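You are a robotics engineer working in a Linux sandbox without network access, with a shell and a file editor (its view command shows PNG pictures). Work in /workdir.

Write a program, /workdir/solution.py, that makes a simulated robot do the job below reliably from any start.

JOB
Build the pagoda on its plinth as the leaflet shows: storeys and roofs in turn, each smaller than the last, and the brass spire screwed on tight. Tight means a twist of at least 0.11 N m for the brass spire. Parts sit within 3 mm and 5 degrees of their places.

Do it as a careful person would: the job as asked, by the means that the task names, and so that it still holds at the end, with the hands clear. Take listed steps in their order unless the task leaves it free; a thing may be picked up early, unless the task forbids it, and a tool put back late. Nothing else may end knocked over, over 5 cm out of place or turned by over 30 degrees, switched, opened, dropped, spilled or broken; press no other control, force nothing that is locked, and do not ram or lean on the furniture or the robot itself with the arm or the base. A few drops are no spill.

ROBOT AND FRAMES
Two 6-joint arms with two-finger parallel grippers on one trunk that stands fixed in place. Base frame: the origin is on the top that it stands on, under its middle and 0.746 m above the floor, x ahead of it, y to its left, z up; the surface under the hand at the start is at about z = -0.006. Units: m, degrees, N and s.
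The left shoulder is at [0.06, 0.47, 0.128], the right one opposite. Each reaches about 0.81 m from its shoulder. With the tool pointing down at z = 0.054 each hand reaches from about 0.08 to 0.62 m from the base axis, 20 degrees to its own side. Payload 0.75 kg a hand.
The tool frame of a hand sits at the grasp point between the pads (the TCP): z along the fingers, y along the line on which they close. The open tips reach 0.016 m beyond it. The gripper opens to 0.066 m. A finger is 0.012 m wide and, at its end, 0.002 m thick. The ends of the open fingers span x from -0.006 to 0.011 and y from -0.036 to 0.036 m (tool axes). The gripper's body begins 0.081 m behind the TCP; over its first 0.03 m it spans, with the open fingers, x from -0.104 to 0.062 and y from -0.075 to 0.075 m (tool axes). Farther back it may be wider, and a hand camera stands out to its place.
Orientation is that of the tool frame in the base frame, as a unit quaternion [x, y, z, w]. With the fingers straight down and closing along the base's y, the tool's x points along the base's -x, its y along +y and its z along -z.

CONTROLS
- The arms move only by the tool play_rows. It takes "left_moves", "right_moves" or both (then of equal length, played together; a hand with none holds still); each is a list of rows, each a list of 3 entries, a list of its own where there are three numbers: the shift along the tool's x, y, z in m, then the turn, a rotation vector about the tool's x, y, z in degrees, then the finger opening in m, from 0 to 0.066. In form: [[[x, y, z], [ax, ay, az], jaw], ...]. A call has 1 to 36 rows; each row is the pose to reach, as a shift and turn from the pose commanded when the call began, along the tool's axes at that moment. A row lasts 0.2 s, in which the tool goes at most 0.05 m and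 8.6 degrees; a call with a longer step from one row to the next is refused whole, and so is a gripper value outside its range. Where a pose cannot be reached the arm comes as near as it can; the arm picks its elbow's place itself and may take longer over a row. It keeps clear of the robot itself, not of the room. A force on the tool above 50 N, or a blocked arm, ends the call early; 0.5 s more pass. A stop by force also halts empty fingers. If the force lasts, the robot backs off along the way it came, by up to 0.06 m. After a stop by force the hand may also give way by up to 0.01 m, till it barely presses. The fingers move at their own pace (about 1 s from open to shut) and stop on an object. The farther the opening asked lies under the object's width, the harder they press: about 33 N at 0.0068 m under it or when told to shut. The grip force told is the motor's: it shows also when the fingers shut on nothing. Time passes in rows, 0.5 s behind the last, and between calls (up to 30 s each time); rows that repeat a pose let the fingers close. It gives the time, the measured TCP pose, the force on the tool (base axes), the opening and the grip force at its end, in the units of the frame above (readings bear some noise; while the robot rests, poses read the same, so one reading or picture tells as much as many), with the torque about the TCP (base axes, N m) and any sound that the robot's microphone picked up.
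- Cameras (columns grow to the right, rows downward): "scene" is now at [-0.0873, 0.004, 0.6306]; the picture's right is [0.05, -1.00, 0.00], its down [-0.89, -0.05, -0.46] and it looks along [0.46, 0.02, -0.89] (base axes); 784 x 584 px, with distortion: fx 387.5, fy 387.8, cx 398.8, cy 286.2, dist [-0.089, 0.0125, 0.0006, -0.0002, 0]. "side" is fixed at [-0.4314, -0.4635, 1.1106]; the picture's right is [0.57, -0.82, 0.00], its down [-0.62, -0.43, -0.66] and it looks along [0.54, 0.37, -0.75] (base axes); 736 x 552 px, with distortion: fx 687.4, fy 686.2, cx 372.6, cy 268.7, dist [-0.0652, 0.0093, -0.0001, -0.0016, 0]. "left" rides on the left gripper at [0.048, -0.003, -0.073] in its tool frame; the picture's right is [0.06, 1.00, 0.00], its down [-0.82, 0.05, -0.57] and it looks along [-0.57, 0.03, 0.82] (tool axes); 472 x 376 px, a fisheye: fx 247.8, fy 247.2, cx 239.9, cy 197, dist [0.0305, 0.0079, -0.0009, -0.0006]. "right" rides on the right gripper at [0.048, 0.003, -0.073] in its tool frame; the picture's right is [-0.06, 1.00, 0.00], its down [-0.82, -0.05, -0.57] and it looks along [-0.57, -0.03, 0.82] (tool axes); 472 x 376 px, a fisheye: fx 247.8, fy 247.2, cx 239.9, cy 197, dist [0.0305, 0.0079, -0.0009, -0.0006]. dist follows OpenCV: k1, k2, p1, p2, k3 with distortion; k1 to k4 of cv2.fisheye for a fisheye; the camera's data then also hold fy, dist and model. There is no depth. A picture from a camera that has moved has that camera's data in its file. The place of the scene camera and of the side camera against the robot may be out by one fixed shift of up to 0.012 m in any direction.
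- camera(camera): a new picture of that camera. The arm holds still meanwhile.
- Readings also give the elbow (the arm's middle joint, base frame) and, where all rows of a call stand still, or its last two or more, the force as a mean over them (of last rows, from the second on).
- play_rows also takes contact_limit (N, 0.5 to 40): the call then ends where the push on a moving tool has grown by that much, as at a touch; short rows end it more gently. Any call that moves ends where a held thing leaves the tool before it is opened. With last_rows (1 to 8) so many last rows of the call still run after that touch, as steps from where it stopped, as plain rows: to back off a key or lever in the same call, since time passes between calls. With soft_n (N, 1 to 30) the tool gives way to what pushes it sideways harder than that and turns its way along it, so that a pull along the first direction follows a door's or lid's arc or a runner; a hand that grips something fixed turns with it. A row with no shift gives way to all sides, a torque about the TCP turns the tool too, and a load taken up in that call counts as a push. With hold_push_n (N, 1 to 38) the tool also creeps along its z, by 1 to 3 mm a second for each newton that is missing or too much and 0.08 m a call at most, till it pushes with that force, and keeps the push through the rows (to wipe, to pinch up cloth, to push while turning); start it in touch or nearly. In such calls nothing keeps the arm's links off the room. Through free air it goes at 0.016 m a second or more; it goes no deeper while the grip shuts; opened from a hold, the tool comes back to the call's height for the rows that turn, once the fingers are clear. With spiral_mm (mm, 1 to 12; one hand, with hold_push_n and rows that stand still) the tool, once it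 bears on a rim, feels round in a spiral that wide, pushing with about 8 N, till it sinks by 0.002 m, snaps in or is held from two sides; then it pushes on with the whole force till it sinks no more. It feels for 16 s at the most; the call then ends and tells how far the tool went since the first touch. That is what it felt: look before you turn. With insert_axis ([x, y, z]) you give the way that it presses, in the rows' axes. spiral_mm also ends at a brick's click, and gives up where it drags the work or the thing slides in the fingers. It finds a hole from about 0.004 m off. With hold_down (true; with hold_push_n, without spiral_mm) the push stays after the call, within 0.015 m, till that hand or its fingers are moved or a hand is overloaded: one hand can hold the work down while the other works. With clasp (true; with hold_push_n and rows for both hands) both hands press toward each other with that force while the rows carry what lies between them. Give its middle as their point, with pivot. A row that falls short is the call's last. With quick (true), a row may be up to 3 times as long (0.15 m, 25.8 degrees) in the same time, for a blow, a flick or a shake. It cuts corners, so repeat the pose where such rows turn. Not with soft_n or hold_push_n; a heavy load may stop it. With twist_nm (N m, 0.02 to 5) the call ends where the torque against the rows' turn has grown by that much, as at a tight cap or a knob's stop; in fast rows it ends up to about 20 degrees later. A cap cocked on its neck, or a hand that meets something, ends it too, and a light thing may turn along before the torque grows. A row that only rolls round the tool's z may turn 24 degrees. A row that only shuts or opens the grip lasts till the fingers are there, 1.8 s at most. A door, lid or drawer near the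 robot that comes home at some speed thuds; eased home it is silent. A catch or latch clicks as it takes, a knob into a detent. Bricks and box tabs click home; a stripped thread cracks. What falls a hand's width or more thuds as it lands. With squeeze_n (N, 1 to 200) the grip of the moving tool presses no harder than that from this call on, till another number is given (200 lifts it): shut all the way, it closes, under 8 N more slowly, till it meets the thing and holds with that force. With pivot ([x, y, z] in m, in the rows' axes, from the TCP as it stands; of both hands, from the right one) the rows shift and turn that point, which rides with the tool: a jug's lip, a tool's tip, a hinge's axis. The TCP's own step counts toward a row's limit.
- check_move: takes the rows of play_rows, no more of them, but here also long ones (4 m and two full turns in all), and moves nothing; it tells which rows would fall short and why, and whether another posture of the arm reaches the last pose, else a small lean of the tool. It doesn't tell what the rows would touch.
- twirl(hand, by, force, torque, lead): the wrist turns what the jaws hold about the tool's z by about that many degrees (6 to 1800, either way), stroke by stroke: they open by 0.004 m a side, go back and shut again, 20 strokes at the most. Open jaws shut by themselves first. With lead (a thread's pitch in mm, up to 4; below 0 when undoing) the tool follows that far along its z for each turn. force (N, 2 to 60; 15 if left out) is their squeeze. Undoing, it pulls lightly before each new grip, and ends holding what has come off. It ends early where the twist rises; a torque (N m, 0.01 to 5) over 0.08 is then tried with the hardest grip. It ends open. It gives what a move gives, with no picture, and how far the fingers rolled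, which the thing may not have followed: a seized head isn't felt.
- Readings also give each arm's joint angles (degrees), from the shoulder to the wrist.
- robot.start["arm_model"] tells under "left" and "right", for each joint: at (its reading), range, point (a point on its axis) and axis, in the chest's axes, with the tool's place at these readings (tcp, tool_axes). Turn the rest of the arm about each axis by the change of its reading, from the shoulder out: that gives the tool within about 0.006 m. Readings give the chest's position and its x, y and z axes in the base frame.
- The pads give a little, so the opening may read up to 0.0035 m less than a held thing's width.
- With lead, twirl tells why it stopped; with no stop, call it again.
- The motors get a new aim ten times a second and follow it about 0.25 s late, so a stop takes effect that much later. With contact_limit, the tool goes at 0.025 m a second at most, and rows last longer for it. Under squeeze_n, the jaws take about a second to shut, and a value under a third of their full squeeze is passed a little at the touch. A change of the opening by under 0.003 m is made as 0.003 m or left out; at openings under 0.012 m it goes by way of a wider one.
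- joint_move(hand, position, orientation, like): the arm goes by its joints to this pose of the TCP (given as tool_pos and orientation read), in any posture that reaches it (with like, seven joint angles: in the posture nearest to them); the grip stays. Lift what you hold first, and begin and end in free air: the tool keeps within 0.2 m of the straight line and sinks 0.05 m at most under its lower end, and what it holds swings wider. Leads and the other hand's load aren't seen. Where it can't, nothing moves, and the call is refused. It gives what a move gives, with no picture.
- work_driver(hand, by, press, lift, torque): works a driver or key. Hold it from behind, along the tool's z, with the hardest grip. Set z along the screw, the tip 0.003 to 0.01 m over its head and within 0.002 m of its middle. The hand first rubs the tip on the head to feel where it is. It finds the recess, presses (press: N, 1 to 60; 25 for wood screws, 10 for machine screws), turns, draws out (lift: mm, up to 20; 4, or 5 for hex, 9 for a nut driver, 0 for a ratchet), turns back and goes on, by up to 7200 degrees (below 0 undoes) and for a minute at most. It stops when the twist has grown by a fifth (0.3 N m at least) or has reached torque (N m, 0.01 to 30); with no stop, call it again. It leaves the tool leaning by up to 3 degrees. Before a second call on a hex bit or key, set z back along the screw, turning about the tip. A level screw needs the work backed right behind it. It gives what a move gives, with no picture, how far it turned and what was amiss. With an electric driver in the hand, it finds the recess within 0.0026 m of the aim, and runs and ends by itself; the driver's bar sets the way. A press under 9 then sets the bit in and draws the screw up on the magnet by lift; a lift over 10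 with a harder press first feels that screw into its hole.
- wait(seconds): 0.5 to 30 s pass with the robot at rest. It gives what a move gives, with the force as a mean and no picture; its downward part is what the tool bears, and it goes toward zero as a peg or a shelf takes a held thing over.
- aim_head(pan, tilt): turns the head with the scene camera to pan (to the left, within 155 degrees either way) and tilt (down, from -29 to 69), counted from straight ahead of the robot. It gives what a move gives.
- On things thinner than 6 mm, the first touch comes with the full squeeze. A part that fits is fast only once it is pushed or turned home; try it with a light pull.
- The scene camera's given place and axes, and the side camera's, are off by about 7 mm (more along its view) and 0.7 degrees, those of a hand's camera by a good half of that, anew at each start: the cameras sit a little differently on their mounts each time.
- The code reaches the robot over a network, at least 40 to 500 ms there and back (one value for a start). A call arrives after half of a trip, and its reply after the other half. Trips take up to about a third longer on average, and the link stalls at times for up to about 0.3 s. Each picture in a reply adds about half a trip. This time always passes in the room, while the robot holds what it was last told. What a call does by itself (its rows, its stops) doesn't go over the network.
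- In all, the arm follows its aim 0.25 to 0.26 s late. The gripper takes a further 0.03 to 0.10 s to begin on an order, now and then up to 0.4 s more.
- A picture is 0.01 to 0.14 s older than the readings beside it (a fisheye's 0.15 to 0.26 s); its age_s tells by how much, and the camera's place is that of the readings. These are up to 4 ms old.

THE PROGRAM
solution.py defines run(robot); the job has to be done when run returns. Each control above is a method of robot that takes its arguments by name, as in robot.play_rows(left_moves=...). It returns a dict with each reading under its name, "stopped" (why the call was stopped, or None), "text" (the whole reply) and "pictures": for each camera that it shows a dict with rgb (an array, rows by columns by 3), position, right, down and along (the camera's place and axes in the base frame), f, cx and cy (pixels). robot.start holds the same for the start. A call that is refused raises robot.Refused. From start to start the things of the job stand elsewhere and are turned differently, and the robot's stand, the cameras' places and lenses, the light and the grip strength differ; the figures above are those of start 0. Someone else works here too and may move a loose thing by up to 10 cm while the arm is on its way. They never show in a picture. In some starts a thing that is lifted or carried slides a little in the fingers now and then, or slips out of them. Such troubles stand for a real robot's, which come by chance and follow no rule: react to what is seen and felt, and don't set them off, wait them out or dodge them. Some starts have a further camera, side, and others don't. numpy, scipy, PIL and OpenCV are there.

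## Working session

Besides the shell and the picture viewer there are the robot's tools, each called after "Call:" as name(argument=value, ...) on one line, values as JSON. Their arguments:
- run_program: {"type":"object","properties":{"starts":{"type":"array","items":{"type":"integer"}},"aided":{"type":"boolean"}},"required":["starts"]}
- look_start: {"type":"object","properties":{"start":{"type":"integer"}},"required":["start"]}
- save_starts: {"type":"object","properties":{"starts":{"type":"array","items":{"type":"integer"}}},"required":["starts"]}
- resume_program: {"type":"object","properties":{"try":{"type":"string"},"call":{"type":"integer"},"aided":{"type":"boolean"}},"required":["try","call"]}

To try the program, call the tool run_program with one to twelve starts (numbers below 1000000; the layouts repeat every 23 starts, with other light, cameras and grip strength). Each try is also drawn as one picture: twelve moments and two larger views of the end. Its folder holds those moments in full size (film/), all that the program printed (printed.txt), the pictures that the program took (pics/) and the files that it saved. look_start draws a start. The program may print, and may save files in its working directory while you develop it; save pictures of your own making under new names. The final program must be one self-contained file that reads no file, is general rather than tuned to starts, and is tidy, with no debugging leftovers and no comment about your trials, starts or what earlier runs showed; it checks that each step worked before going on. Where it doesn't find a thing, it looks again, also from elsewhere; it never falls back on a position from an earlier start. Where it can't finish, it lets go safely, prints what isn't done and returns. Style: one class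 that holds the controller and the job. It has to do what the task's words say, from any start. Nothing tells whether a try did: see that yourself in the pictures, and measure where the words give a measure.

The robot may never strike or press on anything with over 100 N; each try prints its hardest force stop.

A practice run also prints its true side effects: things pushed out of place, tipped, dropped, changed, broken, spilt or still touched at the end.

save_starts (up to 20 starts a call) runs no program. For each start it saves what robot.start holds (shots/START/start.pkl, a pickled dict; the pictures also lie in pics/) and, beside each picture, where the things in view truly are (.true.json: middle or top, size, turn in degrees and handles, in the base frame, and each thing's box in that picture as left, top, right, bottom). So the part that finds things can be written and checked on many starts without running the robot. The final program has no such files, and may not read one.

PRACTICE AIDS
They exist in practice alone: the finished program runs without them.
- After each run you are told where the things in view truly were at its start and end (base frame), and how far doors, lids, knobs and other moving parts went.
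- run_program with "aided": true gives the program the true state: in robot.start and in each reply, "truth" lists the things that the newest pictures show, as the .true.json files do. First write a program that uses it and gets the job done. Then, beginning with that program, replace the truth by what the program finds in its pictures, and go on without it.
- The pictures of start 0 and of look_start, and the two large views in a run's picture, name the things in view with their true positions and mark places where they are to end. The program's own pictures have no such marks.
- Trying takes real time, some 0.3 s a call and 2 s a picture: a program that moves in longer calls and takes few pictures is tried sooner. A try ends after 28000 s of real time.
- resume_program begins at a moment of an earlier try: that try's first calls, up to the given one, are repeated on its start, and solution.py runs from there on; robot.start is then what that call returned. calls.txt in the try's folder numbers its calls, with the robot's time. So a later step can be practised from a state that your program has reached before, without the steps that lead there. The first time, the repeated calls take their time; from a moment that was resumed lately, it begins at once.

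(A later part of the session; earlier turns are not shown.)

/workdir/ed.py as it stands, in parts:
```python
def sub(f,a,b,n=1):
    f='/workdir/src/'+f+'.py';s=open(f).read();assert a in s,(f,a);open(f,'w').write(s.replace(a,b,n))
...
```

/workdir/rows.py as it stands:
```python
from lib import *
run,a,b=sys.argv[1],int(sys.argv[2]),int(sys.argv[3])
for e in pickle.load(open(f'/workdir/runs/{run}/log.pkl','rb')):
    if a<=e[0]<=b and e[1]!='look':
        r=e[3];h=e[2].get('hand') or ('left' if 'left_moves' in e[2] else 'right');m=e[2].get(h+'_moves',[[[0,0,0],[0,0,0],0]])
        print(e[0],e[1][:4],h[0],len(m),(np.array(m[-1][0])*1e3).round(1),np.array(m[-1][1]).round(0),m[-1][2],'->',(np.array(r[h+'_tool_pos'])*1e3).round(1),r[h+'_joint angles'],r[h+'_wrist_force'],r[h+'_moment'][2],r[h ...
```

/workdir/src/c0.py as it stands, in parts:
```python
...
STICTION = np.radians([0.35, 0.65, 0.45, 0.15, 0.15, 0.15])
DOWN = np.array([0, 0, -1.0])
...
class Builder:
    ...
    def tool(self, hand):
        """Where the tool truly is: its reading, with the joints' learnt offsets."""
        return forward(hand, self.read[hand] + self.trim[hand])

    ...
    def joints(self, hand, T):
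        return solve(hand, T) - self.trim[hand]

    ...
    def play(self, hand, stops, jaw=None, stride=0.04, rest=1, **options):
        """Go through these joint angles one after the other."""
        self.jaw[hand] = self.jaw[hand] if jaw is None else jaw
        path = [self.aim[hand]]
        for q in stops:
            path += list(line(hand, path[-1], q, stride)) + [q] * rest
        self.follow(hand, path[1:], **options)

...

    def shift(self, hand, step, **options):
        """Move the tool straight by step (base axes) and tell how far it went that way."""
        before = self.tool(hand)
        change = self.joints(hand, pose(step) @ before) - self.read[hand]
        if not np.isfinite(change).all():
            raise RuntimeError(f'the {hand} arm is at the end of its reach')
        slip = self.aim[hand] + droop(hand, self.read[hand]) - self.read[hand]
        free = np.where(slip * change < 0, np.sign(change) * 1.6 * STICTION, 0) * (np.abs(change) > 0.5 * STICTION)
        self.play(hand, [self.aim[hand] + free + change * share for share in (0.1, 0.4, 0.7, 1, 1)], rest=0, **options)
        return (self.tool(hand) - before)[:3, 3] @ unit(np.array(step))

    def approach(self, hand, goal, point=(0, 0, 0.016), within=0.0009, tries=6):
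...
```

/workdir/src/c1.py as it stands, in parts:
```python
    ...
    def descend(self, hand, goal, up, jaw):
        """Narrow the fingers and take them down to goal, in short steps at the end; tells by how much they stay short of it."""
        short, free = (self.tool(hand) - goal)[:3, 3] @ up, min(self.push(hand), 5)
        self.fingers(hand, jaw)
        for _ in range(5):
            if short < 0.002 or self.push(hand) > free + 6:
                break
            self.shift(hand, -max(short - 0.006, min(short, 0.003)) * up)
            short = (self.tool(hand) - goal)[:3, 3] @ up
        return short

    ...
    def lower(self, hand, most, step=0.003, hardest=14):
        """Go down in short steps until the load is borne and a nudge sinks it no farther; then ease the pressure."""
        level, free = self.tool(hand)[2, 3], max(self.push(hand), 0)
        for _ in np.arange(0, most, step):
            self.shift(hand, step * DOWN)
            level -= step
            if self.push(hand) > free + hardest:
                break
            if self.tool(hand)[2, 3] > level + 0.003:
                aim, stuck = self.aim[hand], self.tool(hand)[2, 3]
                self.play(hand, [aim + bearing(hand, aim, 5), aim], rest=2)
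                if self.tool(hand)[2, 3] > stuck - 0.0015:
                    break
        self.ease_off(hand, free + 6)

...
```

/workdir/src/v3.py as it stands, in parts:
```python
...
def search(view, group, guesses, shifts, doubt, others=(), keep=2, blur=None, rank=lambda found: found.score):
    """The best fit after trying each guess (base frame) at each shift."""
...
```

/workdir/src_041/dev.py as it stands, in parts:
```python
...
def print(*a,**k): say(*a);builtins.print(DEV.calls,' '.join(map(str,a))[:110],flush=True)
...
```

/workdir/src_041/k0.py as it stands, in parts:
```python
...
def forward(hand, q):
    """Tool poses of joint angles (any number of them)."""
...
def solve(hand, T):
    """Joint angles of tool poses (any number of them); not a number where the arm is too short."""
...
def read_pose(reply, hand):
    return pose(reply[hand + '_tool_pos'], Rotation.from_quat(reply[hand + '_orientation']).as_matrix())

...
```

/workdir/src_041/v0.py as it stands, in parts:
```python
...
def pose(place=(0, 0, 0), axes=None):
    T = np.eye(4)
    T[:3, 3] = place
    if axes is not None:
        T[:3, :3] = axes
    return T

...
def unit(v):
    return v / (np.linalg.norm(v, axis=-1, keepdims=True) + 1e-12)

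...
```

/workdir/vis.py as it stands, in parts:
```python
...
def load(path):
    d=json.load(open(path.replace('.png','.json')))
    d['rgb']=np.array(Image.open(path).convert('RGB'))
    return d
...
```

```bash
cd /workdir && cat src/c2.py src/c3.py
```

```text
    # The spire

    def stance(self, hand, rise):
        """Heading, tilt and swing either way with which the tool can turn the spire, and go up by rise."""
        axis, options = pose(self.level(SPIRE)[:3, 3]), []
        out = axis[:3, 3] - SHOULDERS[hand]
        yaw = np.degrees(np.arctan2(out[1], out[0]))
        for pitch in range(0, 31, 5):
            for swing in range(20, 151, 10):
                tools = [lifted(axis, z) @ spire_grip(yaw + a, pitch) for a in np.linspace(-swing, swing, 7) for z in (0, 0.012)]
                tools.append(lifted(axis, rise) @ spire_grip(yaw, pitch))
                ease = min(slack(hand, tools, self.trim[hand]).min() / 2, self.room(hand, tools, range(SPIRE + 1), other=NOTHING).min() / 0.015)
                options.append((200 * min(ease, 1) + swing - 1.8 * pitch, yaw, pitch, swing))
                if ease < 1:
                    break
        return max(options)[1:]

    def nearer_hand(self):
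        return min(SHOULDERS, key=lambda hand: np.linalg.norm(self.places[0][:3, 3] - SHOULDERS[hand]))

    def crown(self):
        """Take the spire to its stud, or a step nearer to it: it has to stand before it can be held from above."""
        self.survey([SPIRE])
        hand = self.nearer_hand()
        yaw, pitch, _ = self.stance(hand, 0.035)
        if self.fetch(SPIRE, {(hand, pitch): 1}):
            self.travel(hand, pose(self.level(SPIRE)[:3, 3] - 0.028 * DOWN) @ spire_grip(yaw, pitch))
            self.mount_spire(hand)

    def spire_offset(self, hand):
        """The held spire's pose in the axes of its seat, as this hand's own camera sees the two."""
        view = self.check_hold(hand)
        seen = inv(self.mount[hand]) @ self.held[hand].pose
        return inv(self.see_seat(view, [(PARTS[SPIRE].shape, seen)], spread(0.0015, 0.0015, 0.5, 0.6))) @ seen

    def caught(self, hand, height):
        """Whether the spire at this height has sunk onto the thread; in doubt a light pull tells, as the roof comes along."""
        if 0.0067 < height < 0.0085:
            start = self.tool(hand)[2, 3]
            for _ in range(6):
                if self.tool(hand)[2, 3] < start + 0.003:
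                    self.shift(hand, -0.002 * DOWN)
            if self.spire_offset(hand)[2, 3] < min(height + 0.0015, 0.0085):
                self.lower(hand, 0.012, 0.0025, 8)
                return True
        return height <= 0.0067

    def mount_spire(self, hand):
        """Set the held spire on its stud, and let go once the thread has caught it."""
        load = self.held[hand]
        self.find_seat(hand, self.check_hold(hand), [(PARTS[SPIRE].shape, inv(self.mount[hand]) @ load.pose)])
        for attempt in range(28):
            offset = self.spire_offset(hand)
            aside, height, lean = np.linalg.norm(offset[:2, 3]), offset[2, 3], np.cross(offset[:3, 2], (0, 0, 1))
            if attempt and 0.0105 < height < 0.016 and aside < min(0.0005 + 0.0001 * attempt, 0.001) and np.linalg.norm(lean) < 0.04:
                self.lower(hand, height, 0.0025, 8)
            elif height > 0.0085 or aside > 0.002 or np.linalg.norm(lean) > 0.08:
                hover = twist(np.r_[0, 0, 0.013, lean]) @ pose(axes=offset[:3, :3])
                self.approach(hand, self.tool(hand) @ load.pose @ inv(offset) @ hover @ inv(load.pose), load.pose[:3, 3], 0.0007)
            elif self.caught(hand, height):
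                self.held[hand] = None
                self.stack.append(self.stack[-1] @ pose((0, 0, PARTS[SPIRE - 1].rise)))
                self.ease_off(hand, 0)
                self.unclasp(hand)
                return
        raise RuntimeError('the spire does not go onto its stud')

    def unclasp(self, hand):
        """Let go of the spire, which can cling to a pad: open a little, roll off it, and only then open wide."""
        self.fingers(hand, PARTS[SPIRE].width + 0.009)
        aim = forward(hand, self.aim[hand])
        axis = pose(carry(aim, (0, 0, 0.0105)))
        self.play(hand, [solve(hand, axis @ turn('z', 20) @ inv(axis) @ aim), self.aim[hand]])
        self.fingers(hand, OPEN)

    # Screwing

    def see_top(self, hand, span=0.006):
        """Note where the top roof is in this hand's picture; tells how high the spire stands over it."""
        view, tower, spire = self.look(hand), self.tower(), PARTS[SPIRE].shape
        others = [(shape, inv(view.pose) @ self.seat @ T) for shape, T in tower[:-1] + [(spire, pose((0, 0, 0.003)))]]
        found = search(view, tower[-1:], [self.seat @ turn('z', a) for a in range(-42, 43, 6)],
                       lattice(span, 0.002, (-span / 2, 0, span / 2)), spread(0.003, 0.003, 1, 4), others)
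        if found.score < 0.35:
            self.survey([])
            raise RuntimeError('the top roof is not as expected')
        self.seat = view.pose @ found.pose
        stands = search(view, [(spire, np.eye(4))], [lifted(self.seat, 0.004)], lattice(0, 1, np.arange(-0.004, 0.0041, 0.001)),
                        spread(0.0002, 0.002, 0.7, 0.1), [(shape, found.pose @ T) for shape, T in tower[-3:]])
        if stands.score < 0.25:
            self.fallen[SPIRE], self.stack, self.tight = self.seat, self.stack[:SPIRE], False
            raise RuntimeError('the spire is not on its stud')
        self.seat = upright(self.seat)
        return (inv(found.pose) @ stands.pose)[2, 3]

    def reach_top(self, hand, yaw, pitch):
        """Bring the open fingers to both sides of the spire."""
        if apart(self.tool(hand), self.level(SPIRE))[0] > 0.05:
            self.seat = self.level(SPIRE)
            self.travel(hand, pose(self.seat[:3, 3] - 0.012 * DOWN) @ spire_grip(yaw, pitch))
        self.see_top(hand, 0.014)
        now = heading(self.tool(hand) @ inv(spire_grip(yaw, 0)))
        self.clasp = SimpleNamespace(axis=pose(self.seat[:3, 3] - 0.006 * DOWN), yaw=yaw + now, pitch=pitch, slip=np.zeros(6), lead=np.zeros(6))

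    def clasp_top(self, hand, height, width):
        """Shut the fingers on the tower's axis, this high over the spire's seat."""
        clasp = self.clasp
        clasp.axis = pose(self.seat[:3, 3] - height * DOWN)
        goal = clasp.axis @ spire_grip(clasp.yaw, clasp.pitch)
        clasp.slip, q = self.approach(hand, goal, (0, 0, 0.0105), 0.001), self.joints(hand, goal)
        clasp.lead = self.aim[hand] - q + droop(hand, q) - clasp.slip
        self.fingers(hand, 0)
        if not -0.005 < self.gap[hand] - width < 0.001:
            raise RuntimeError('the fingers missed the top of the tower')

    def swivel(self, hand, yaw, push, step=7.5, **options):
        """Turn the tool about the tower's axis to this heading, step degrees a row, bearing down with push."""
        clasp, path = self.clasp, []
        yaws = np.r_[np.linspace(clasp.yaw, yaw, int(abs(yaw - clasp.yaw) / step) + 2), yaw]
        tools = np.array([clasp.axis @ spire_grip(a, clasp.pitch) for a in yaws])
        angles = self.joints(hand, tools)
        for q, change in zip(angles, np.diff(angles, axis=0, prepend=angles[:1])):
            clasp.slip = np.clip(clasp.slip + 3 * change, -STICTION, STICTION)
            path.append(q + clasp.lead + clasp.slip - droop(hand, q) + bearing(hand, q, push))
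        if self.follow(hand, list(line(hand, self.aim[hand], path[0])) + path[1:], **options):
            clasp.yaw = np.interp(self.read[hand][5], angles[:, 5], yaws)
        else:
            miss = (tools[-1] - self.tool(hand))[:3, 3] * (1, 1, 0)
            clasp.yaw, clasp.lead = yaw, clasp.lead + self.joints(hand, pose(0.5 * miss) @ tools[-1]) - angles[-1]

    def stroke(self, hand, end, free):
        """Turn the gripped spire on toward the heading end; tells whether it has come tight.

        Unless it still runs free, the hand bears down hard, so that the tower does not turn along."""
        strained = 0
        while True:
            torque = -np.array(self.reply[hand + '_moment']) @ forward(hand, self.read[hand])[:3, 2]
            strained += torque > SNUG
            if torque > TIGHT or strained > 7 or self.clasp.yaw - end < 0.5:
                return torque > TIGHT
            angle, step = (3, 1.6) if torque > SNUG else (130, 7.5) if free and not strained else (14, 3)
            self.swivel(hand, max(end, self.clasp.yaw - angle), 6 if free else 22, step, twist_nm=float(max(TIGHT - torque, 0.14)))

    def screw(self):
        """Screw the spire down stroke by stroke, until it is tight or takes the whole tower along."""
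        hand = self.nearer_hand()
        yaw, pitch, swing = self.stance(hand, 0.012)
        self.reach_top(hand, yaw, pitch)
        start, firm = self.seat, False
        for _ in range(int(10 * 180 / swing)):
            self.swivel(hand, yaw if firm else yaw + swing, -3, 18, quick=True)
            height = np.clip(self.see_top(hand), 0, 0.007)
            twisted = heading(inv(self.places[0]) @ self.seat)
            play = np.clip(twisted / 8, -PLAY, PLAY)
            self.note_twists(heading(self.places[0]) + twisted - play * np.arange(8, -1, -2))
            if firm or heading(inv(start) @ self.seat) < -36:
                self.tight = height < 0.002
                break
            self.clasp_top(hand, height, PARTS[SPIRE].width)
            firm = self.stroke(hand, yaw - swing, height > 0.0007 + LEAD * swing / 180)
            self.swivel(hand, self.clasp.yaw, 0)
            self.unclasp(hand)
        if not self.tight:
            raise RuntimeError('the spire does not screw down')

    def note_twists(self, headings):
        """Note the headings of the plinth and the roofs, with each storey halfway between; tells all parts' twists."""
        twists = np.interp(range(SPIRE + 1), range(0, SPIRE, 2), (headings - headings[0] + 180) % 360 - 180)
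        self.places[0] = pose(self.places[0][:3, 3]) @ turn('z', headings[0])
        self.stack = [pose(T[:3, 3]) @ turn('z', a) for T, a in zip(self.stack, twists)]
        return twists

    def inspect(self):
        """Measure with the head how each roof sits over the plinth; tells the largest share of a tolerance that is used.

        The top's place counts from the first time, when the twist of screwing has centred all the pegs."""
        self.park()
        self.turn_head(0, 62)
        view = self.look('scene')
        self.follow_tower(view)
        seen, scores = [self.level(k) for k in range(SPIRE + 1)], {}
        for k in [8, 6, 4, 2, 0] * 2:
            found = self.see_level(view, k, seen)
            seen[k], scores[k] = view.pose @ found.pose, found.score
        if min(scores.values()) < 0.25:
            self.recount(view)
            raise RuntimeError(f'the {PARTS[min(scores, key=scores.get)].name} is not as expected')
        twists = self.note_twists(np.array([heading(T) for T in seen[:SPIRE:2]]))
        self.tops.append((seen[SPIRE - 1] - seen[0])[:3, 3] * (1, 1, 0))
        hidden = PLAY + np.abs(twists[1:SPIRE:2]) - np.abs(np.diff(twists[::2])) / 2
        return max(np.abs(twists).max() / 5, hidden.max() / 5, np.linalg.norm(self.tops[-1] - self.tops[0]) / 0.002)

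    def straighten(self):
        """Undo the twist that screwing leaves in the pegs' play, by turning the top roof to and fro ever less.

        A plinth that has turned along is taken back first."""
        hand, twisted = self.nearer_hand(), heading(self.stack[SPIRE])
        axis, astray = pose(self.level(SPIRE)[:3, 3]), heading(inv(self.places[0]) @ self.home)

        def swings(back):
            return back + PLAY * np.r_[[8, -8] * bool(back), 0.9 * np.array([7, -6, 5, -4, 3, -2, 1, 0])]

        def ease(yaw, pitch, back):
            tools = [lifted(axis, z) @ spire_grip(yaw + a, pitch) for a in (twisted, *swings(back)[:2]) for z in (-0.012, 0.02)]
            return min(slack(hand, tools).min() / 8, self.room(hand, tools, range(SPIRE + 1)).min() / 0.02, 1) - 0.01 * pitch + 0.02 * back

        yaw, pitch, back = max(product(heading(self.places[0]) + QUARTERS, range(0, 41, 5), [0] + [astray / 2, astray] * int(astray > 12)),
                               key=lambda option: ease(*option))
        self.reach_top(hand, yaw + twisted, pitch)
        yaw += heading(inv(self.level(SPIRE)) @ self.seat)
        self.swivel(hand, yaw + twisted, 0)
        self.clasp_top(hand, -0.0115, PARTS[SPIRE - 1].width)
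        self.clasp.axis = pose(self.tops[0] - self.tops[-1]) @ self.clasp.axis
        for swing in swings(back):
            self.swivel(hand, yaw + swing, 1, 3)
        self.fingers(hand, OPEN)
        self.note_twists(np.full(5, heading(self.places[0]) + back))
        self.shift(hand, -0.025 * DOWN)

    # The whole job

    def recover(self):
        """Leave both hands empty and open."""
        for hand, load in self.held.items():
            if self.holds(hand):
                self.set_aside(hand)
            elif load:
                self.fallen[load.k], self.held[hand] = self.tool(hand), None
            if self.jaw[hand] < OPEN:
                self.fingers(hand, OPEN)

    def set_aside(self, hand):
        """Put the held part down on the handiest free spot."""
        load = self.held[hand]
        if apart(self.tool(hand) @ load.pose, self.level(load.k))[0] < 0.025:
            self.shift(hand, -0.02 * DOWN)
        self.survey([])
        for face in PARTS[load.k].faces:
            spot = None if setting(load, face) is None else self.best_spot(load, face, self.tool(hand)[:3, 3])
            if spot is not None:
                return self.put_down(hand, spot)
        raise RuntimeError(f'no spot on the table suits the {PARTS[load.k].name}')

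    def advance(self):
        """Do the next step of the job; tells whether all is done."""
        self.recover()
        if self.head is None:
            self.calibrate()
        elif len(self.stack) < SPIRE:
            self.add(len(self.stack))
        elif len(self.stack) == SPIRE:
            self.crown()
        elif not self.tight:
            self.screw()
        elif self.inspect() < min(0.8 + 0.03 * len(self.tops), 1):
            return True
        else:
            self.straighten()
        return False

    def attempt(self, step):
        """The result of a step, or None if it went wrong."""
        try:
            return bool(step())
        except (RuntimeError, self.robot.Refused) as trouble:
            print(f'Trouble: {trouble}')
            self.troubles += 1
            return None

    def build(self):
        for _ in range(60):
            done = self.attempt(self.advance)
            if done or self.troubles > 15:
                break
        self.attempt(self.recover)
        self.attempt(self.park)
        missing = [f'the {part.name} is not set' for part in PARTS[len(self.stack):]] + ['the spire is not tight'] * (not self.tight)
        print('The pagoda is built.' if done else 'Not done: ' + ', '.join(missing or ['the tower may be twisted']))


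def run(robot):
    Builder(robot).build()
```

```bash
cd /workdir && cat > t52.py <<'EOF'
from lib import *
from multiprocessing import Pool
def job(run):
    log=pickle.load(open(f'runs/{run}/log.pkl','rb'));out=[]
    last=None
    for i,e in enumerate(log):
        if e[1]=='look': last=e
        elif 'left' in (e[3].get('stopped') or '') :
            out.append((run,e[0],e[3]['stopped'][:90],len(last[3]['stack']) if 'stack' in last[3] else None))
    return out
runs=[r for r in sorted(os.listdir('runs')) if r[:3] in sys.argv[1:]]
with Pool(2) as P:
    for r in sum(P.map(job,runs,1),[]): print(*r)
EOF
python3 t52.py 036 041 042; cat runs/042_start222/printed.txt | head -40; cat src/dev.py
```

```text
036_start166 317 stopped in row 5 (right hand): the held thing left the tool; the commanded pose is now the 9
036_start173 283 stopped in row 5 (right hand): the held thing left the tool; the commanded pose is now the 8
036_start182 162 stopped in row 4 (left hand): the held thing left the tool; the commanded pose is now the  4
036_start182 258 stopped in row 6 (left hand): the held thing left the tool; the commanded pose is now the  6
036_start183 383 stopped in row 6 (right hand): the held thing left the tool; the commanded pose is now the 9
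041_start207 301 stopped in row 6 (left hand): the held thing left the tool; the commanded pose is now the  7
041_start208 61 stopped in row 12 (left hand): the held thing left the tool; the commanded pose is now the 2
041_start209 101 stopped in row 11 (left hand): the held thing left the tool; the commanded pose is now the 3
041_start211 118 stopped in row 5 (left hand): the held thing left the tool; the commanded pose is now the  3
041_start215 30 stopped in row 5 (left hand): the held thing left the tool; the commanded pose is now the  1
041_start215 277 stopped in row 5 (left hand): the held thing left the tool; the commanded pose is now the  6
041_start215 326 stopped in row 6 (left hand): the held thing left the tool; the commanded pose is now the  7
041_start216 533 stopped in row 5 (left hand): the torque grew by the amount asked; the commanded pose is n 10
041_start217 104 stopped in row 9 (left hand): the held thing left the tool; the commanded pose is now the  3
042_start220 540 stopped in row 5 (left hand): the torque grew by the amount asked; the commanded pose is n 10
042_start221 27 stopped in row 5 (right hand): the held thing left the tool; the commanded pose is now the 1
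042_start221 123 stopped in row 5 (left hand): the held thing left the tool; the commanded pose is now the  3
042_start221 139 stopped in row 9 (left hand): the held thing left the tool; the commanded pose is now the  3
042_start221 328 stopped in row 5 (left hand): the held thing left the tool; the commanded pose is now the  6
042_start222 70 stopped in row 5 (left hand): the held thing left the tool; the commanded pose is now the  2
042_start222 85 stopped in row 5 (left hand): the held thing left the tool; the commanded pose is now the  2
042_start222 138 stopped in row 5 (left hand): the held thing left the tool; the commanded pose is now the  3
042_start222 210 stopped in row 13 (right hand): the held thing left the tool; the commanded pose is now th 4
042_start222 309 stopped in row 5 (left hand): the held thing left the tool; the commanded pose is now the  6
042_start222 473 stopped in row 5 (left hand): the held thing left the tool; the commanded pose is now the  9
042_start223 322 stopped in row 12 (right hand): the held thing left the tool; the commanded pose is now th 8
042_start223 385 stopped in row 10 (right hand): the held thing left the tool; the commanded pose is now th 9
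042_start223 424 stopped in row 5 (right hand): the held thing left the tool; the commanded pose is now the 9
042_start224 66 stopped in row 5 (left hand): the held thing left the tool; the commanded pose is now the  2
042_start226 358 stopped in row 11 (right hand): the held thing left the tool; the commanded pose is now th 9
042_start227 582 stopped in row 4 (left hand): the torque grew by the amount asked; the commanded pose is n 10
042_start228 25 stopped in row 5 (right hand): the held thing left the tool; the commanded pose is now the 1
042_start228 373 stopped in row 5 (right hand): the held thing left the tool; the commanded pose is now the 8
71 Trouble: the left arm stopped short: stopped in row 5 (left hand): the held thing left the tool; the commanded
86 Trouble: the left arm stopped short: stopped in row 5 (left hand): the held thing left the tool; the commanded
139 Trouble: the left arm stopped short: stopped in row 5 (left hand): the held thing left the tool; the commanded
211 Trouble: the right arm stopped short: stopped in row 13 (right hand): the held thing left the tool; the comman
310 Trouble: the left arm stopped short: stopped in row 5 (left hand): the held thing left the tool; the commanded
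474 Trouble: the left arm stopped short: stopped in row 5 (left hand): the held thing left the tool; the commanded
480 Trouble: the spire rests another way
776 The pagoda is built.

import time, traceback, os
from PIL import Image
DEV=SimpleNamespace(calls=0,views=[],truth={},n=0,b=None,log=[])
class Counting:
    def __init__(s,r): s.r=r;s.start=r.start;s.Refused=r.Refused
    def __getattr__(s,name):
        def call(**kw):
            r=getattr(s.r,name)(**kw);DEV.calls+=1
            for t in r.get('truth') or (): DEV.truth[t['name']]=t
            if 'time' in r: DEV.t=r['time']
            if name!='camera':
                DEV.log.append((DEV.calls,name,kw,{k:v for k,v in r.items() if k not in('pictures','truth')}))
                if r['stopped'] or 'sound' in r: say('   !',name,(r['stopped'] or '')[:70],r.get('sound'))
            return r
        return call
def flush():
    for v in DEV.views:
        sc=2 if v.fisheye else 1.5
        im=cv2.resize((255*(v.rgb/255.)**.7).astype(np.uint8),None,fx=sc,fy=sc,interpolation=cv2.INTER_CUBIC)
        e=cv2.resize(v.hidden.astype(np.uint8),im.shape[1::-1]);im[(e>0)&(cv2.erode(e,np.ones((3,3)))==0)]=(0,0,255)
        for i,(o,s) in enumerate(v.marks):
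            for u,w in o: cv2.circle(im,(int(round((u+.5)*sc-.5)),int(round((w+.5)*sc-.5))),1,[(0,255,0),(0,255,255),(255,0,255)][i%3],-1)
        cv2.putText(im,v.tag+' '+' '.join('%.2f'%s for o,s in v.marks[:5]),(5,20),0,.7,(255,255,0),2)
        Image.fromarray(im).save('v%s.jpg'%v.tag,quality=85)
    DEV.views=[]
DEV.depth=0
def marking(fn):
    def g(view,*a,**k):
        DEV.depth+=1
        try: f=fn(view,*a,**k)
        finally: DEV.depth-=1
        if DEV.depth==0 and hasattr(view,'marks'):
            for x in (f.values() if isinstance(f,dict) else [f]):
                if x.rim is not None: view.marks.append((project(view,carry(x.pose,x.rim.points)),x.score))
        return f
    return g
fit,search,find_parts=marking(fit),marking(search),marking(find_parts)
def wrap(name,after=None,before=None):
    fn=getattr(Builder,name,None)
    if fn is None: return
    def g(s,*a,**k):
        if before: before(s,*a,**k)
        r=fn(s,*a,**k)
        if after: after(s,r,*a,**k)
        return r
    setattr(Builder,name,g)
def a_look(s,v,cam):
    flush();v.marks=[];v.tag='%03d%s'%(DEV.calls,cam[0]);DEV.views.append(v)
    DEV.log.append((DEV.calls,'look',cam,snapshot(s),dict(DEV.truth)))
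def snapshot(s):
    import copy
    return copy.deepcopy({k:v for k,v in vars(s).items() if k not in('robot','floor','reply')})
import builtins
def say(*a):
    with open('log.txt','a') as f: builtins.print(DEV.calls,*a,file=f)
def print(*a,**k): say(*a);builtins.print(DEV.calls,' '.join(map(str,a))[:110],flush=True)
def tru(k): return truepose(DEV.truth[NAMES[k]]) if NAMES[k] in DEV.truth else None
def rel(k):
    if tru(k) is None or tru(k-1) is None: return ''
    return 'true %s tilt %s'%(show(quartered(inv(tru(k-1)@pose((0,0,PARTS[k-1].rise)))@tru(k),I4))[[0,1,2,5]].round(1),DEV.truth[NAMES[k]]['tilt']) if k<9 else 'true %s yaw %s tilt %s roof %s %s plinth %s'%(((np.array(DEV.truth[NAMES[9]]['centre'])-tru(8)[:3,3]-(0,0,.0555))*1e3).round(),DEV.truth[NAMES[9]]['yaw'],DEV.truth[NAMES[9]]['tilt'],DEV.truth[NAMES[8]]['yaw'],DEV.truth[NAMES[8]]['tilt'],DEV.truth[NAMES[0]]['yaw'])
def scores(): return ' '.join('%.2f'%m[1] for m in DEV.views[-1].marks) if DEV.views else ''
wrap('look',a_look)
wrap('survey',lambda s,r,n:say('survey',sorted(s.places),(s.places[0][:3,3]*1e3).round(),DEV.truth.get(NAMES[0],{}).get('centre'),DEV.truth.get(NAMES[0],{}).get('yaw')))
wrap('locate',lambda s,r,h,k,first,*a:say(' locate',h,k,'moved %.1f'%(r*1e3),scores(),'trim',np.degrees(s.trim[h]).round(1) if first else ''))
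wrap('check_hold',lambda s,r,h:VERBOSE and say(' hold',scores(),show(turn('y',180)@quartered(s.held[h].pose,turn('y',180))).round(1),'gap',s.gap[h]))
wrap('sight',lambda s,r,h,v,g,guess,*a,**k:say(' tower',h,'%.2f'%r.score,show(inv(guess)@v.pose@r.pose).round(1),np.degrees(s.trim[h]).round(1)) if g[0][0] is PARTS[0].shape else 0)
wrap('offset',lambda s,r,h,*a,**k:say(' offset',scores(),show(quartered(r,I4)).round(1),rel(s.held[h].k),s.reply[h+'_wrist_force']))
wrap('pick',before=lambda s,g:say('pick',g.hand,g.k,g.yaw,g.pitch,'%.2f'%g.ease,np.degrees(solve(g.hand,s.places[g.k]@g.hold)).round(),'at',s.places[g.k][:3,3],s.places[g.k][2,:3],'t',DEV.t))
wrap('find_fallen',lambda s,r,v,k,*a:say('fallen',k,r,' '.join('%.2f'%m[1] for m in v.marks[-5:])))
wrap('caught',lambda s,r,*a:say('caught',r))
wrap('put_down',before=lambda s,h,spot,*a,**k:say('put',h,spot[:3,3]))
wrap('spire_offset',lambda s,r,h,*a,**k:say(' spire',scores(),(r[:3,3]*1e3).round(1),np.degrees(r[:2,2]).round(1),rel(9),s.reply[h+'_wrist_force'],s.reply[h+'_moment']))
wrap('stance',lambda s,r,*a:say('stance',a,r))
def yaws(): return [round((DEV.truth[NAMES[k]]['yaw']-DEV.truth[NAMES[0]]['yaw']+45)%90-45) for k in range(1,9) if NAMES[k] in DEV.truth]
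wrap('see_top',lambda s,r,h,*a:say(' top',scores(),'h %.1f'%(r*1e3),(s.seat[:3,3]*1e3).round(1),'%.1f'%heading(s.seat),rel(9),'t',DEV.t))
wrap('swivel',lambda s,r,h,yaw,push,*a,**k:say('  swivel %.1f'%s.clasp.yaw,push,((carry(s.tool(h),(0,0,.0105))-carry(s.clasp.axis@spire_grip(0,s.clasp.pitch),(0,0,.0105)))*1e3).round(1),'M %.2f'%(-np.array(s.reply[h+'_moment'])@s.tool(h)[:3,2]),s.reply[h+'_wrist_force'],s.gap[h]) if VERBOSE or abs(s.reply[h+'_moment'][2])>.13 else 0)
wrap('inspect',lambda s,r:say('inspect %.2f'%r,(s.tops[-1]-s.tops[0])[:2]*1e3,(tru(8)-tru(0))[:2,3]*1e3 if tru(8) is not None else '',scores(),np.array([heading(T) for T in s.stack[1:9]]).round(1),yaws(),rel(9)))
wrap('lower',lambda s,r,h,*a,**k:say(' lower',r,s.reply[h+'_wrist_force']))
wrap('place',lambda s,r,*a:say(' placed',rel(len(s.stack)-1)))
wrap('approach',lambda s,r,h,goal,point=(0,0,.016),*a,**k:say('  approach',((carry(s.tool(h),point)-carry(goal,point))*1e3).round(1)) if VERBOSE else 0)
wrap('shift',lambda s,r,h,step,**k:say('  shift %.1f of %.1f'%(r*1e3,np.linalg.norm(step)*1e3)) if VERBOSE else 0)
def checkpoint(s,*a,**k):
    pickle.dump(({k:v for k,v in vars(s).items() if k!='robot'},DEV.calls),open('state%d.pkl'%DEV.calls,'wb'))
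for n in ('add','crown','mount_spire','screw','straighten','inspect'): wrap(n,before=checkpoint)
def run(robot):
    for t in robot.start.get('truth') or (): DEV.truth[t['name']]=t
    DEV.t=0
    b=Builder(Counting(robot))
    try:
        if RESUME:
            st,DEV.calls=pickle.load(open(RESUME,'rb'));vars(b).update(st);Builder.calibrate=lambda s:None
        MAIN(b)
    except SystemExit: checkpoint(b)
    except Exception: traceback.print_exc(file=__import__('sys').stdout)
    finally:
        flush();pickle.dump(DEV.log,open('log.pkl','wb'));say('end',DEV.t)
VERBOSE=False;RESUME=None;MAIN=lambda b:b.build()
```

```bash
cd /workdir && awk '$1>=205 && $1<=345' runs/042_start224/log.txt | cut -c1-200
```

```text
207 survey [0, 5, 6, 7, 8, 9] [343. -57.  -1.] [0.344, -0.057, 0.018] -5.0
207 pick right 5 0 0 0.97 [ 86. -21. 153.  -0.  48.  28.] at [ 0.07 -0.3  -0.  ] [0. 0. 1.] t 343.8
209  locate right 5 moved 4.7 0.78 trim [-0.  -0.6 -0.2  1.1 -0.6 -2. ]
212  locate right 5 moved 0.4 0.85 trim 
222  tower left 0.64 [-0.9 -2.7  1.5  0.6 -0.1  0.2] [ 0.2 -0.7  0.2 -1.5 -0.6  0.7]
224  offset 0.79 0.69 [ 0.4  3.  49.4 -0.4 -0.2  0.4] true [ 0.5 -6.  50.   1. ] tilt 0 [-4.0, -6.4, -3.5]
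229  offset 0.75 0.65 [ 0.2  1.4 13.   0.8 -0.1  0.8] true [ 0.3 -4.  14.  -0. ] tilt 1 [4.1, 5.5, 0.5]
232  offset 0.77 0.66 [ 0.4  0.7 15.1  0.5 -0.2  0.5] true [ 0.3 -3.  16.  -0. ] tilt 0 [4.1, 5.1, 1.5]
237  lower None [-1.0, -3.0, 3.5]
238  offset 0.75 0.67 [-1.7  2.9  9.4  0.1 -1.2  0.4] true [ 2.3 -2.8 10.  -0. ] tilt 1 [-1.0, -3.0, 3.5]
241  offset 0.75 0.66 [-3.4  3.2 20.7  0.3  0.1  0.6] true [ 4.3 -3.6 22.  -0. ] tilt 0 [-4.2, -5.7, -2.8]
246  offset 0.77 0.66 [ 0.3 -1.2 14.5 -0.   0.1  0. ] true [ 0. -0. 15. -0.] tilt 0 [3.7, 6.6, 2.1]
250  lower None [0.7, 2.8, 9.4]
251  offset 0.75 0.65 [-2.2  1.6  8.8  0.3 -0.7  0.6] true [ 2.3 -2.8 10.  -0. ] tilt 1 [0.7, 2.8, 9.4]
254  offset 0.76 0.67 [-3.4  1.8 21.7  0.9 -0.1  0.7] true [ 3.3 -2.7 23.  -0. ] tilt 0 [-4.2, -5.0, -3.0]
259  offset 0.76 0.66 [-0.  -3.8 15.2 -0.7 -0.1 -0.4] true [-0.2  2.  16.  -1. ] tilt 1 [4.1, 5.3, 1.8]
263  lower None [3.1, 4.3, 3.6]
264  offset 0.75 0.64 [ 0.6 -4.8  8.7 -0.7 -0.6 -0.5] true [-0.2  2.  10.  -1. ] tilt 1 [3.1, 4.3, 3.6]
267  offset 0.75 0.68 [-1.6 -1.2 23.5 -0.7  0.  -0.7] true [ 0.9  1.1 24.  -1. ] tilt 1 [-0.9, -2.6, -2.1]
270  offset 0.76 0.65 [ 0.6  0.2 14.5  0.3 -0.5  1.1] true [-0.8 -2.1 16.  -0. ] tilt 1 [5.2, 5.4, 2.1]
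274  offset 0.73 0.66 [ 0.5  2.2 13.2  0.4 -0.4  0.8] true [ 0.3 -4.  15.  -1. ] tilt 1 [4.6, 5.8, 1.3]
278  lower None [1.7, 3.3, 7.8]
279  offset 0.75 0.66 [-1.5  5.   8.8 -0.2 -0.5  0.3] true [ 1.5 -5.9  9.  -1. ] tilt 1 [1.7, 3.3, 7.8]
282  offset 0.75 0.66 [-2.7  6.3 23.8  0.4 -0.1  0. ] true [ 2.8 -8.8 25.  -1. ] tilt 0 [-3.9, -4.3, -2.7]
285  offset 0.75 0.65 [-1.4  4.8 16.5  0.2  0.2 -0. ] true [ 1.6 -6.9 18.  -0. ] tilt 1 [4.1, 6.3, 1.2]
291  offset 0.74 0.65 [ 0.   3.5 15.3  0.1  0.3  0.4] true [ 0.5 -6.  17.  -0. ] tilt 1 [4.2, 5.0, 1.6]
296  lower None [-1.2, -1.1, 1.3]
297  offset 0.74 0.66 [-0.5  6.2  9.7 -1.  -1.1  0.7] true [ 0.5 -6.   9.  -0. ] tilt 2 [-1.2, -1.1, 1.3]
298 Trouble: the storey 3 does not go onto its peg
304 survey [0, 6, 7, 8, 9] [344. -57.  -1.] [0.344, -0.057, 0.018] -5.0
304 put right [ 0.3  -0.47 -0.  ]
311  lower None [-2.5, 0.3, 3.8]
316 survey [0, 5, 6, 7, 8, 9] [343. -57.  -1.] [0.344, -0.057, 0.018] -5.0
316 pick right 5 0 10 1.01 [ -0. -13. 146.   0.  36.  -2.] at [ 0.3  -0.47 -0.  ] [0. 0. 1.] t 509.2
318  locate right 5 moved 3.5 0.87 trim [-0.  -0.6 -0.1  1.  -0.5 -2.2]
321  locate right 5 moved 1.0 0.87 trim 
330  tower left 0.58 [-2.5  1.   1.2 -0.1 -0.8  0.1] [ 0.3 -0.7  0.2 -1.6 -0.6  0.8]
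332  offset 0.73 0.60 [-2.8  3.5 51.8  0.9 -0.1  0.7] true [ 3.3 -2.7 52.   1. ] tilt 1 [-2.8, -5.5, -2.7]
337  offset 0.71 0.58 [-1.2  0.7 14.8 -0.3 -0.3 -0. ] true [ 0.1 -1.  16.  -0. ] tilt 1 [2.9, 5.0, 2.0]
344  offset 0.70 0.59 [ 0.6  0.4 13.6 -0.  -0.6 -0.2] true [-2.  -0.2 15.  -0. ] tilt 1 [3.7, 6.1, 0.2]
```

```bash
cd /workdir && python3 rows.py 042_start224 229 264 | cut -c1-200
```

```text
230 play r 6 [-1.4  4.5  0.3] [ 0.  0. -1.] 0.0 -> [343.1 -65.8 182.1] [55.9, 30.5, 0.0, 54.7, -2.2, 97.5, -25.7] [5.0, 5.3, 1.0] 0.09 0.0413 
231 play r 6 [-1.1  0.  -1. ] [ 0. -0.  0.] 0.0 -> [343.8 -64.5 183.4] [55.9, 30.7, 0.0, 54.1, -2.2, 97.6, -25.7] [4.1, 5.1, 1.5] 0.0 0.0413 
233 play r 5 [0.9 0.7 6.7] [-0.  0. -0.] 0.0 -> [343.1 -65.6 177.3] [55.9, 30.4, 0.0, 55.8, -2.2, 96.4, -25.6] [4.9, 6.8, 2.4] -0.06 0.0413 
234 play r 5 [-0.9 -0.3  3. ] [ 0. -0. -0.] 0.0 -> [343.  -65.8 177.2] [55.9, 29.9, 0.0, 56.6, -2.2, 95.6, -25.6] [4.9, 5.0, 4.7] -0.02 0.0413 
235 play r 5 [1.  0.8 6.7] [-0.  0. -0.] 0.0 -> [342.8 -66.1 177.1] [55.9, 29.3, 0.0, 57.6, -2.2, 94.7, -25.5] [3.1, 4.6, 8.3] 0.0 0.0413 
236 play r 5 [-0.9 -0.3  3. ] [ 0. -0. -0.] 0.0 -> [342.8 -66.1 177.1] [55.9, 29.2, 0.0, 57.8, -2.2, 94.4, -25.5] [2.5, 3.0, 9.0] 0.04 0.0413 
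237 play r 6 [0. 0. 0.] [0. 0. 0.] 0.0 -> [342.2 -67.1 177.1] [55.9, 28.8, 0.0, 58.4, -2.3, 94.1, -25.6] [-1.0, -3.0, 3.5] 0.03 0.0413 
239 play r 5 [  0.5  -0.5 -18. ] [-0. -0. -0.] 0.0 -> [341.  -68.2 188.8] [55.9, 29.7, 0.0, 54.7, -2.3, 98.0, -25.6] [-4.2, -5.7, -2.8] -0.04 0.0413 
242 play r 6 [ 0.3 -3.5 -0.3] [ 0. -1.  1.] 0.0 -> [343.  -65.5 179.8] [55.9, 30.4, 0.0, 55.3, -2.2, 96.8, -25.6] [3.4, 4.9, 1.1] 0.01 0.0413 
243 play r 6 [-1.4 -2.8 -2.9] [ 0. -0.  0.] 0.0 -> [345.8 -63.4 185.1] [55.9, 30.8, 0.0, 53.6, -2.6, 97.4, -25.5] [3.7, 6.5, 2.3] 0.0 0.0413 
244 play r 6 [ 0.9 -0.4  1.3] [-0.  0.  0.] 0.0 -> [346.2 -64.  185. ] [55.9, 30.9, 0.0, 53.5, -2.8, 97.7, -25.2] [3.3, 5.0, 1.2] 0.06 0.0413 
245 play r 6 [ 0.7 -0.2  0.9] [-0.  0.  0.] 0.0 -> [345.7 -64.9 182.3] [55.9, 30.9, 0.0, 54.0, -2.8, 97.5, -25.2] [3.7, 6.6, 2.1] -0.02 0.0413 
247 play r 5 [1.7 1.1 6.7] [-0.  1. -0.] 0.0 -> [343.4 -66.2 177.1] [55.9, 30.4, 0.0, 55.7, -2.5, 96.6, -25.2] [4.0, 6.4, 1.9] -0.04 0.0413 
248 play r 5 [0.9 0.7 6.7] [-0.  0. -0.] 0.0 -> [342.6 -67.2 177.2] [55.9, 29.8, 0.0, 56.8, -2.5, 95.7, -25.2] [2.2, 3.1, 3.5] 0.04 0.0413 
249 play r 5 [1.  0.8 6.7] [-0.  0. -0.] 0.0 -> [342.6 -67.7 177. ] [55.9, 29.1, 0.0, 58.0, -2.5, 94.6, -25.2] [1.9, 4.3, 9.6] 0.06 0.0413 
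250 play r 6 [ 0. -0.  0.] [-0.  0.  0.] 0.0 -> [342.6 -67.9 177.1] [55.9, 29.1, 0.0, 58.0, -2.5, 94.7, -25.2] [0.7, 2.8, 9.4] -0.05 0.0413 
252 play r 5 [ -0.9  -1.5 -21.7] [ 0. -1. -0.] 0.0 -> [341.9 -68.8 190.3] [55.9, 29.7, 0.0, 54.4, -2.6, 98.4, -25.3] [-4.2, -5.0, -3.0] -0.05 0.0413 
255 play r 6 [-2.4  1.1  1.7] [ 1. -1.  0.] 0.0 -> [346.4 -66.9 182.1] [55.9, 30.9, 0.0, 54.1, -3.3, 97.8, -25.4] [3.4, 6.0, 1.2] 0.01 0.0413 
256 play r 6 [-1.1 -0.7 -1.5] [ 0. -0.  0.] 0.0 -> [348.  -65.2 188.4] [55.9, 30.9, 0.0, 52.9, -3.4, 98.1, -24.9] [3.8, 4.4, 1.8] 0.03 0.0413 
257 play r 6 [0.8 0.5 2.8] [-0.  0.  0.] 0.0 -> [347.2 -65.7 179.4] [55.9, 31.0, 0.0, 54.4, -3.3, 97.1, -24.8] [4.8, 7.0, 1.7] 0.07 0.0413 
258 play r 6 [-0.3 -0.3 -1.9] [ 0. -0.  0.] 0.0 -> [347.9 -65.5 183.3] [55.9, 30.8, 0.0, 54.0, -3.4, 97.3, -24.7] [4.1, 5.3, 1.8] 0.06 0.0413 
260 play r 5 [-0.9 -0.2  3. ] [ 0. -0. -0.] 0.0 -> [347.6 -65.6 179.7] [55.9, 30.7, 0.0, 54.8, -3.4, 96.6, -24.6] [5.3, 6.5, 1.6] 0.05 0.0413 
261 play r 5 [-0.1  0.1  3. ] [ 0.  0. -0.] 0.0 -> [347.8 -65.2 178.3] [55.9, 30.7, 0.0, 55.1, -3.4, 96.3, -24.5] [4.7, 5.4, 1.3] 0.04 0.0413 
262 play r 5 [-0.1  0.1  3. ] [ 0. -0. -0.] 0.0 -> [347.8 -65.5 177.4] [55.9, 30.6, 0.0, 55.4, -3.4, 96.0, -24.5] [3.5, 4.6, 3.2] 0.06 0.0413 
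263 play r 6 [0. 0. 0.] [0. 0. 0.] 0.0 -> [347.7 -65.6 177.4] [55.9, 30.1, 0.0, 56.3, -3.4, 95.1, -24.5] [3.1, 4.3, 3.6] 0.05 0.0413 
```

```bash
cd /workdir && cat > t53.py <<'EOF'
from lib import *
import re
from multiprocessing import Pool
def job(run):
    log=pickle.load(open(f'runs/{run}/log.pkl','rb'));out=[]
    lines=open(f'runs/{run}/log.txt').read().split('\n')
    by={e[0]:e for e in log}
    for a,b,c in zip(lines,lines[1:],lines[2:]):
        if ' offset' in a and ' lower' in b and ' offset' in c:
            n0,n1=int(a.split()[0]),int(b.split()[0])
            hz=float(re.search(r'\[([^\]]*)\]',c).group(1).split()[2])
            h0=float(re.search(r'\[([^\]]*)\]',a).group(1).split()[2])
            st=by[n0][3];h=[x for x in st['held'] if st['held'][x]][0]
            P=lambda q:(forward(h,q+st['trim'][h])@st['held'][h].pose)[:3,3]*1e3
            p0=P(st['read'][h]);free=False
            for n in range(n0+1,n1+1):
                e=by[n];m=e[2][h+'_moves']
                d=np.linalg.norm(m[-1][0])*1e3
                free|=abs(d-3)>0.7
                p=P(solve(h,read_pose(e[3],h)))-p0
                if h0+p[2]<10.5: break
            out.append((free,np.linalg.norm(p[:2]),hz>5,run,n0))
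    return out
runs=[r for r in sorted(os.listdir('runs')) if r[:3] in sys.argv[1:]]
with Pool(2) as P: R=sum(P.map(job,runs,1),[])
for f in (False,True):
    x=[r for r in R if r[0]==f]
    print(f,len(x),np.percentile([r[1] for r in x],[10,50,90,100]),sum(r[2] for r in x))
print([(r[3],r[4],round(r[1],1),r[0]) for r in R if r[2]])
EOF
python3 t53.py 036 041 042
```

```text
False 242 [0.2  0.59 1.22 2.57] 13
True 66 [0.95 1.46 2.52 4.39] 7
[('036_start162', 289, np.float64(1.4), np.False_), ('036_start162', 308, np.float64(1.8), np.False_), ('036_start162', 321, np.float64(1.0), np.False_), ('036_start162', 333, np.float64(2.6), np.False_), ('036_start163', 285, np.float64(1.0), np.True_), ('041_start211', 377, np.float64(0.4), np.False_), ('041_start215', 130, np.float64(1.4), np.False_), ('041_start217', 347, np.float64(0.9), np.False_), ('042_start222', 165, np.float64(0.9), np.False_), ('042_start224', 106, np.float64(2.8), np.True_), ('042_start224', 232, np.float64(1.4), np.True_), ('042_start224', 246, np.float64(2.8), np.True_), ('042_start224', 259, np.float64(0.4), np.False_), ('042_start224', 274, np.float64(1.5), np.True_), ('042_start224', 291, np.float64(0.3), np.False_), ('042_start224', 476, np.float64(2.0), np.True_), ('042_start224', 498, np.float64(0.4), np.False_), ('042_start224', 510, np.float64(0.2), np.False_), ('042_start226', 35, np.float64(0.9), np.True_), ('042_start227', 75, np.float64(0.7), np.False_)]
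```

```bash
cd /workdir && grep -n "self.shift(" src/c*.py && cp -r src src_042 && cat > e.py <<'EOF'
from ed import *
sub('c0','''    def shift(self, hand, step, **options):
        """Move the tool straight by step (base axes) and tell how far it went that way."""
        before = self.tool(hand)
        change = self.joints(hand, pose(step) @ before) - self.read[hand]
''','''    def shift(self, hand, step, onward=False):
        """Move the tool straight by step (base axes); unless that goes onward, joints that turn back are freed from their friction."""
        change = self.joints(hand, pose(step) @ self.tool(hand)) - self.read[hand]
''')
sub('c0','''0) * (np.abs(change) > 0.5 * STICTION)
        self.play(hand, [self.aim[hand] + free + change * share for share in (0.1, 0.4, 0.7, 1, 1)], rest=0, **options)
        return (self.tool(hand) - before)[:3, 3] @ unit(np.array(step))
''','''0) * (np.abs(change) > 0.5 * STICTION) * (not onward)
        self.play(hand, [self.aim[hand] + free + change * share for share in (0.1, 0.4, 0.7, 1, 1)], rest=0)
''')
sub('c1','self.shift(hand, step * DOWN)','self.shift(hand, step * DOWN, onward=True)')
sub('c1','if short < 0.002 or self.push','if short < 0.0012 or self.push')
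EOF
python3 e.py; cat ed.py; grep -n "onward\|0.0012 or" src/c*.py; sed -i "/^wrap('shift'/d" src/dev.py
```

```text
src/c1.py:90:            self.shift(hand, 1.5 * over)
src/c1.py:99:        self.shift(hand, -0.03 * DOWN)
src/c1.py:109:            self.shift(hand, -max(short - 0.006, min(short, 0.003)) * up)
src/c1.py:133:        self.shift(hand, -0.035 * DOWN)
src/c1.py:140:            self.shift(hand, step * DOWN)
src/c1.py:294:            self.shift(hand, -0.018 * DOWN)
src/c2.py:42:                    self.shift(hand, -0.002 * DOWN)
src/c2.py:218:        self.shift(hand, -0.025 * DOWN)
src/c3.py:15:            self.shift(hand, -0.02 * DOWN)
def sub(f,a,b,n=1):
    f='/workdir/src/'+f+'.py';s=open(f).read();assert a in s,(f,a);open(f,'w').write(s.replace(a,b,n))
def between(f,a,b,new):
    f='/workdir/src/'+f+'.py';s=open(f).read();i=s.index(a);j=s.index(b,i+1) if b else len(s);open(f,'w').write(s[:i]+new+s[j:])
src/c0.py:142:    def shift(self, hand, step, onward=False):
src/c0.py:143:        """Move the tool straight by step (base axes); unless that goes onward, joints that turn back are freed from their friction."""
src/c0.py:148:        free = np.where(slip * change < 0, np.sign(change) * 1.6 * STICTION, 0) * (np.abs(change) > 0.5 * STICTION) * (not onward)
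src/c1.py:107:            if short < 0.0012 or self.push(hand) > free + 6:
src/c1.py:140:            self.shift(hand, step * DOWN, onward=True)
```

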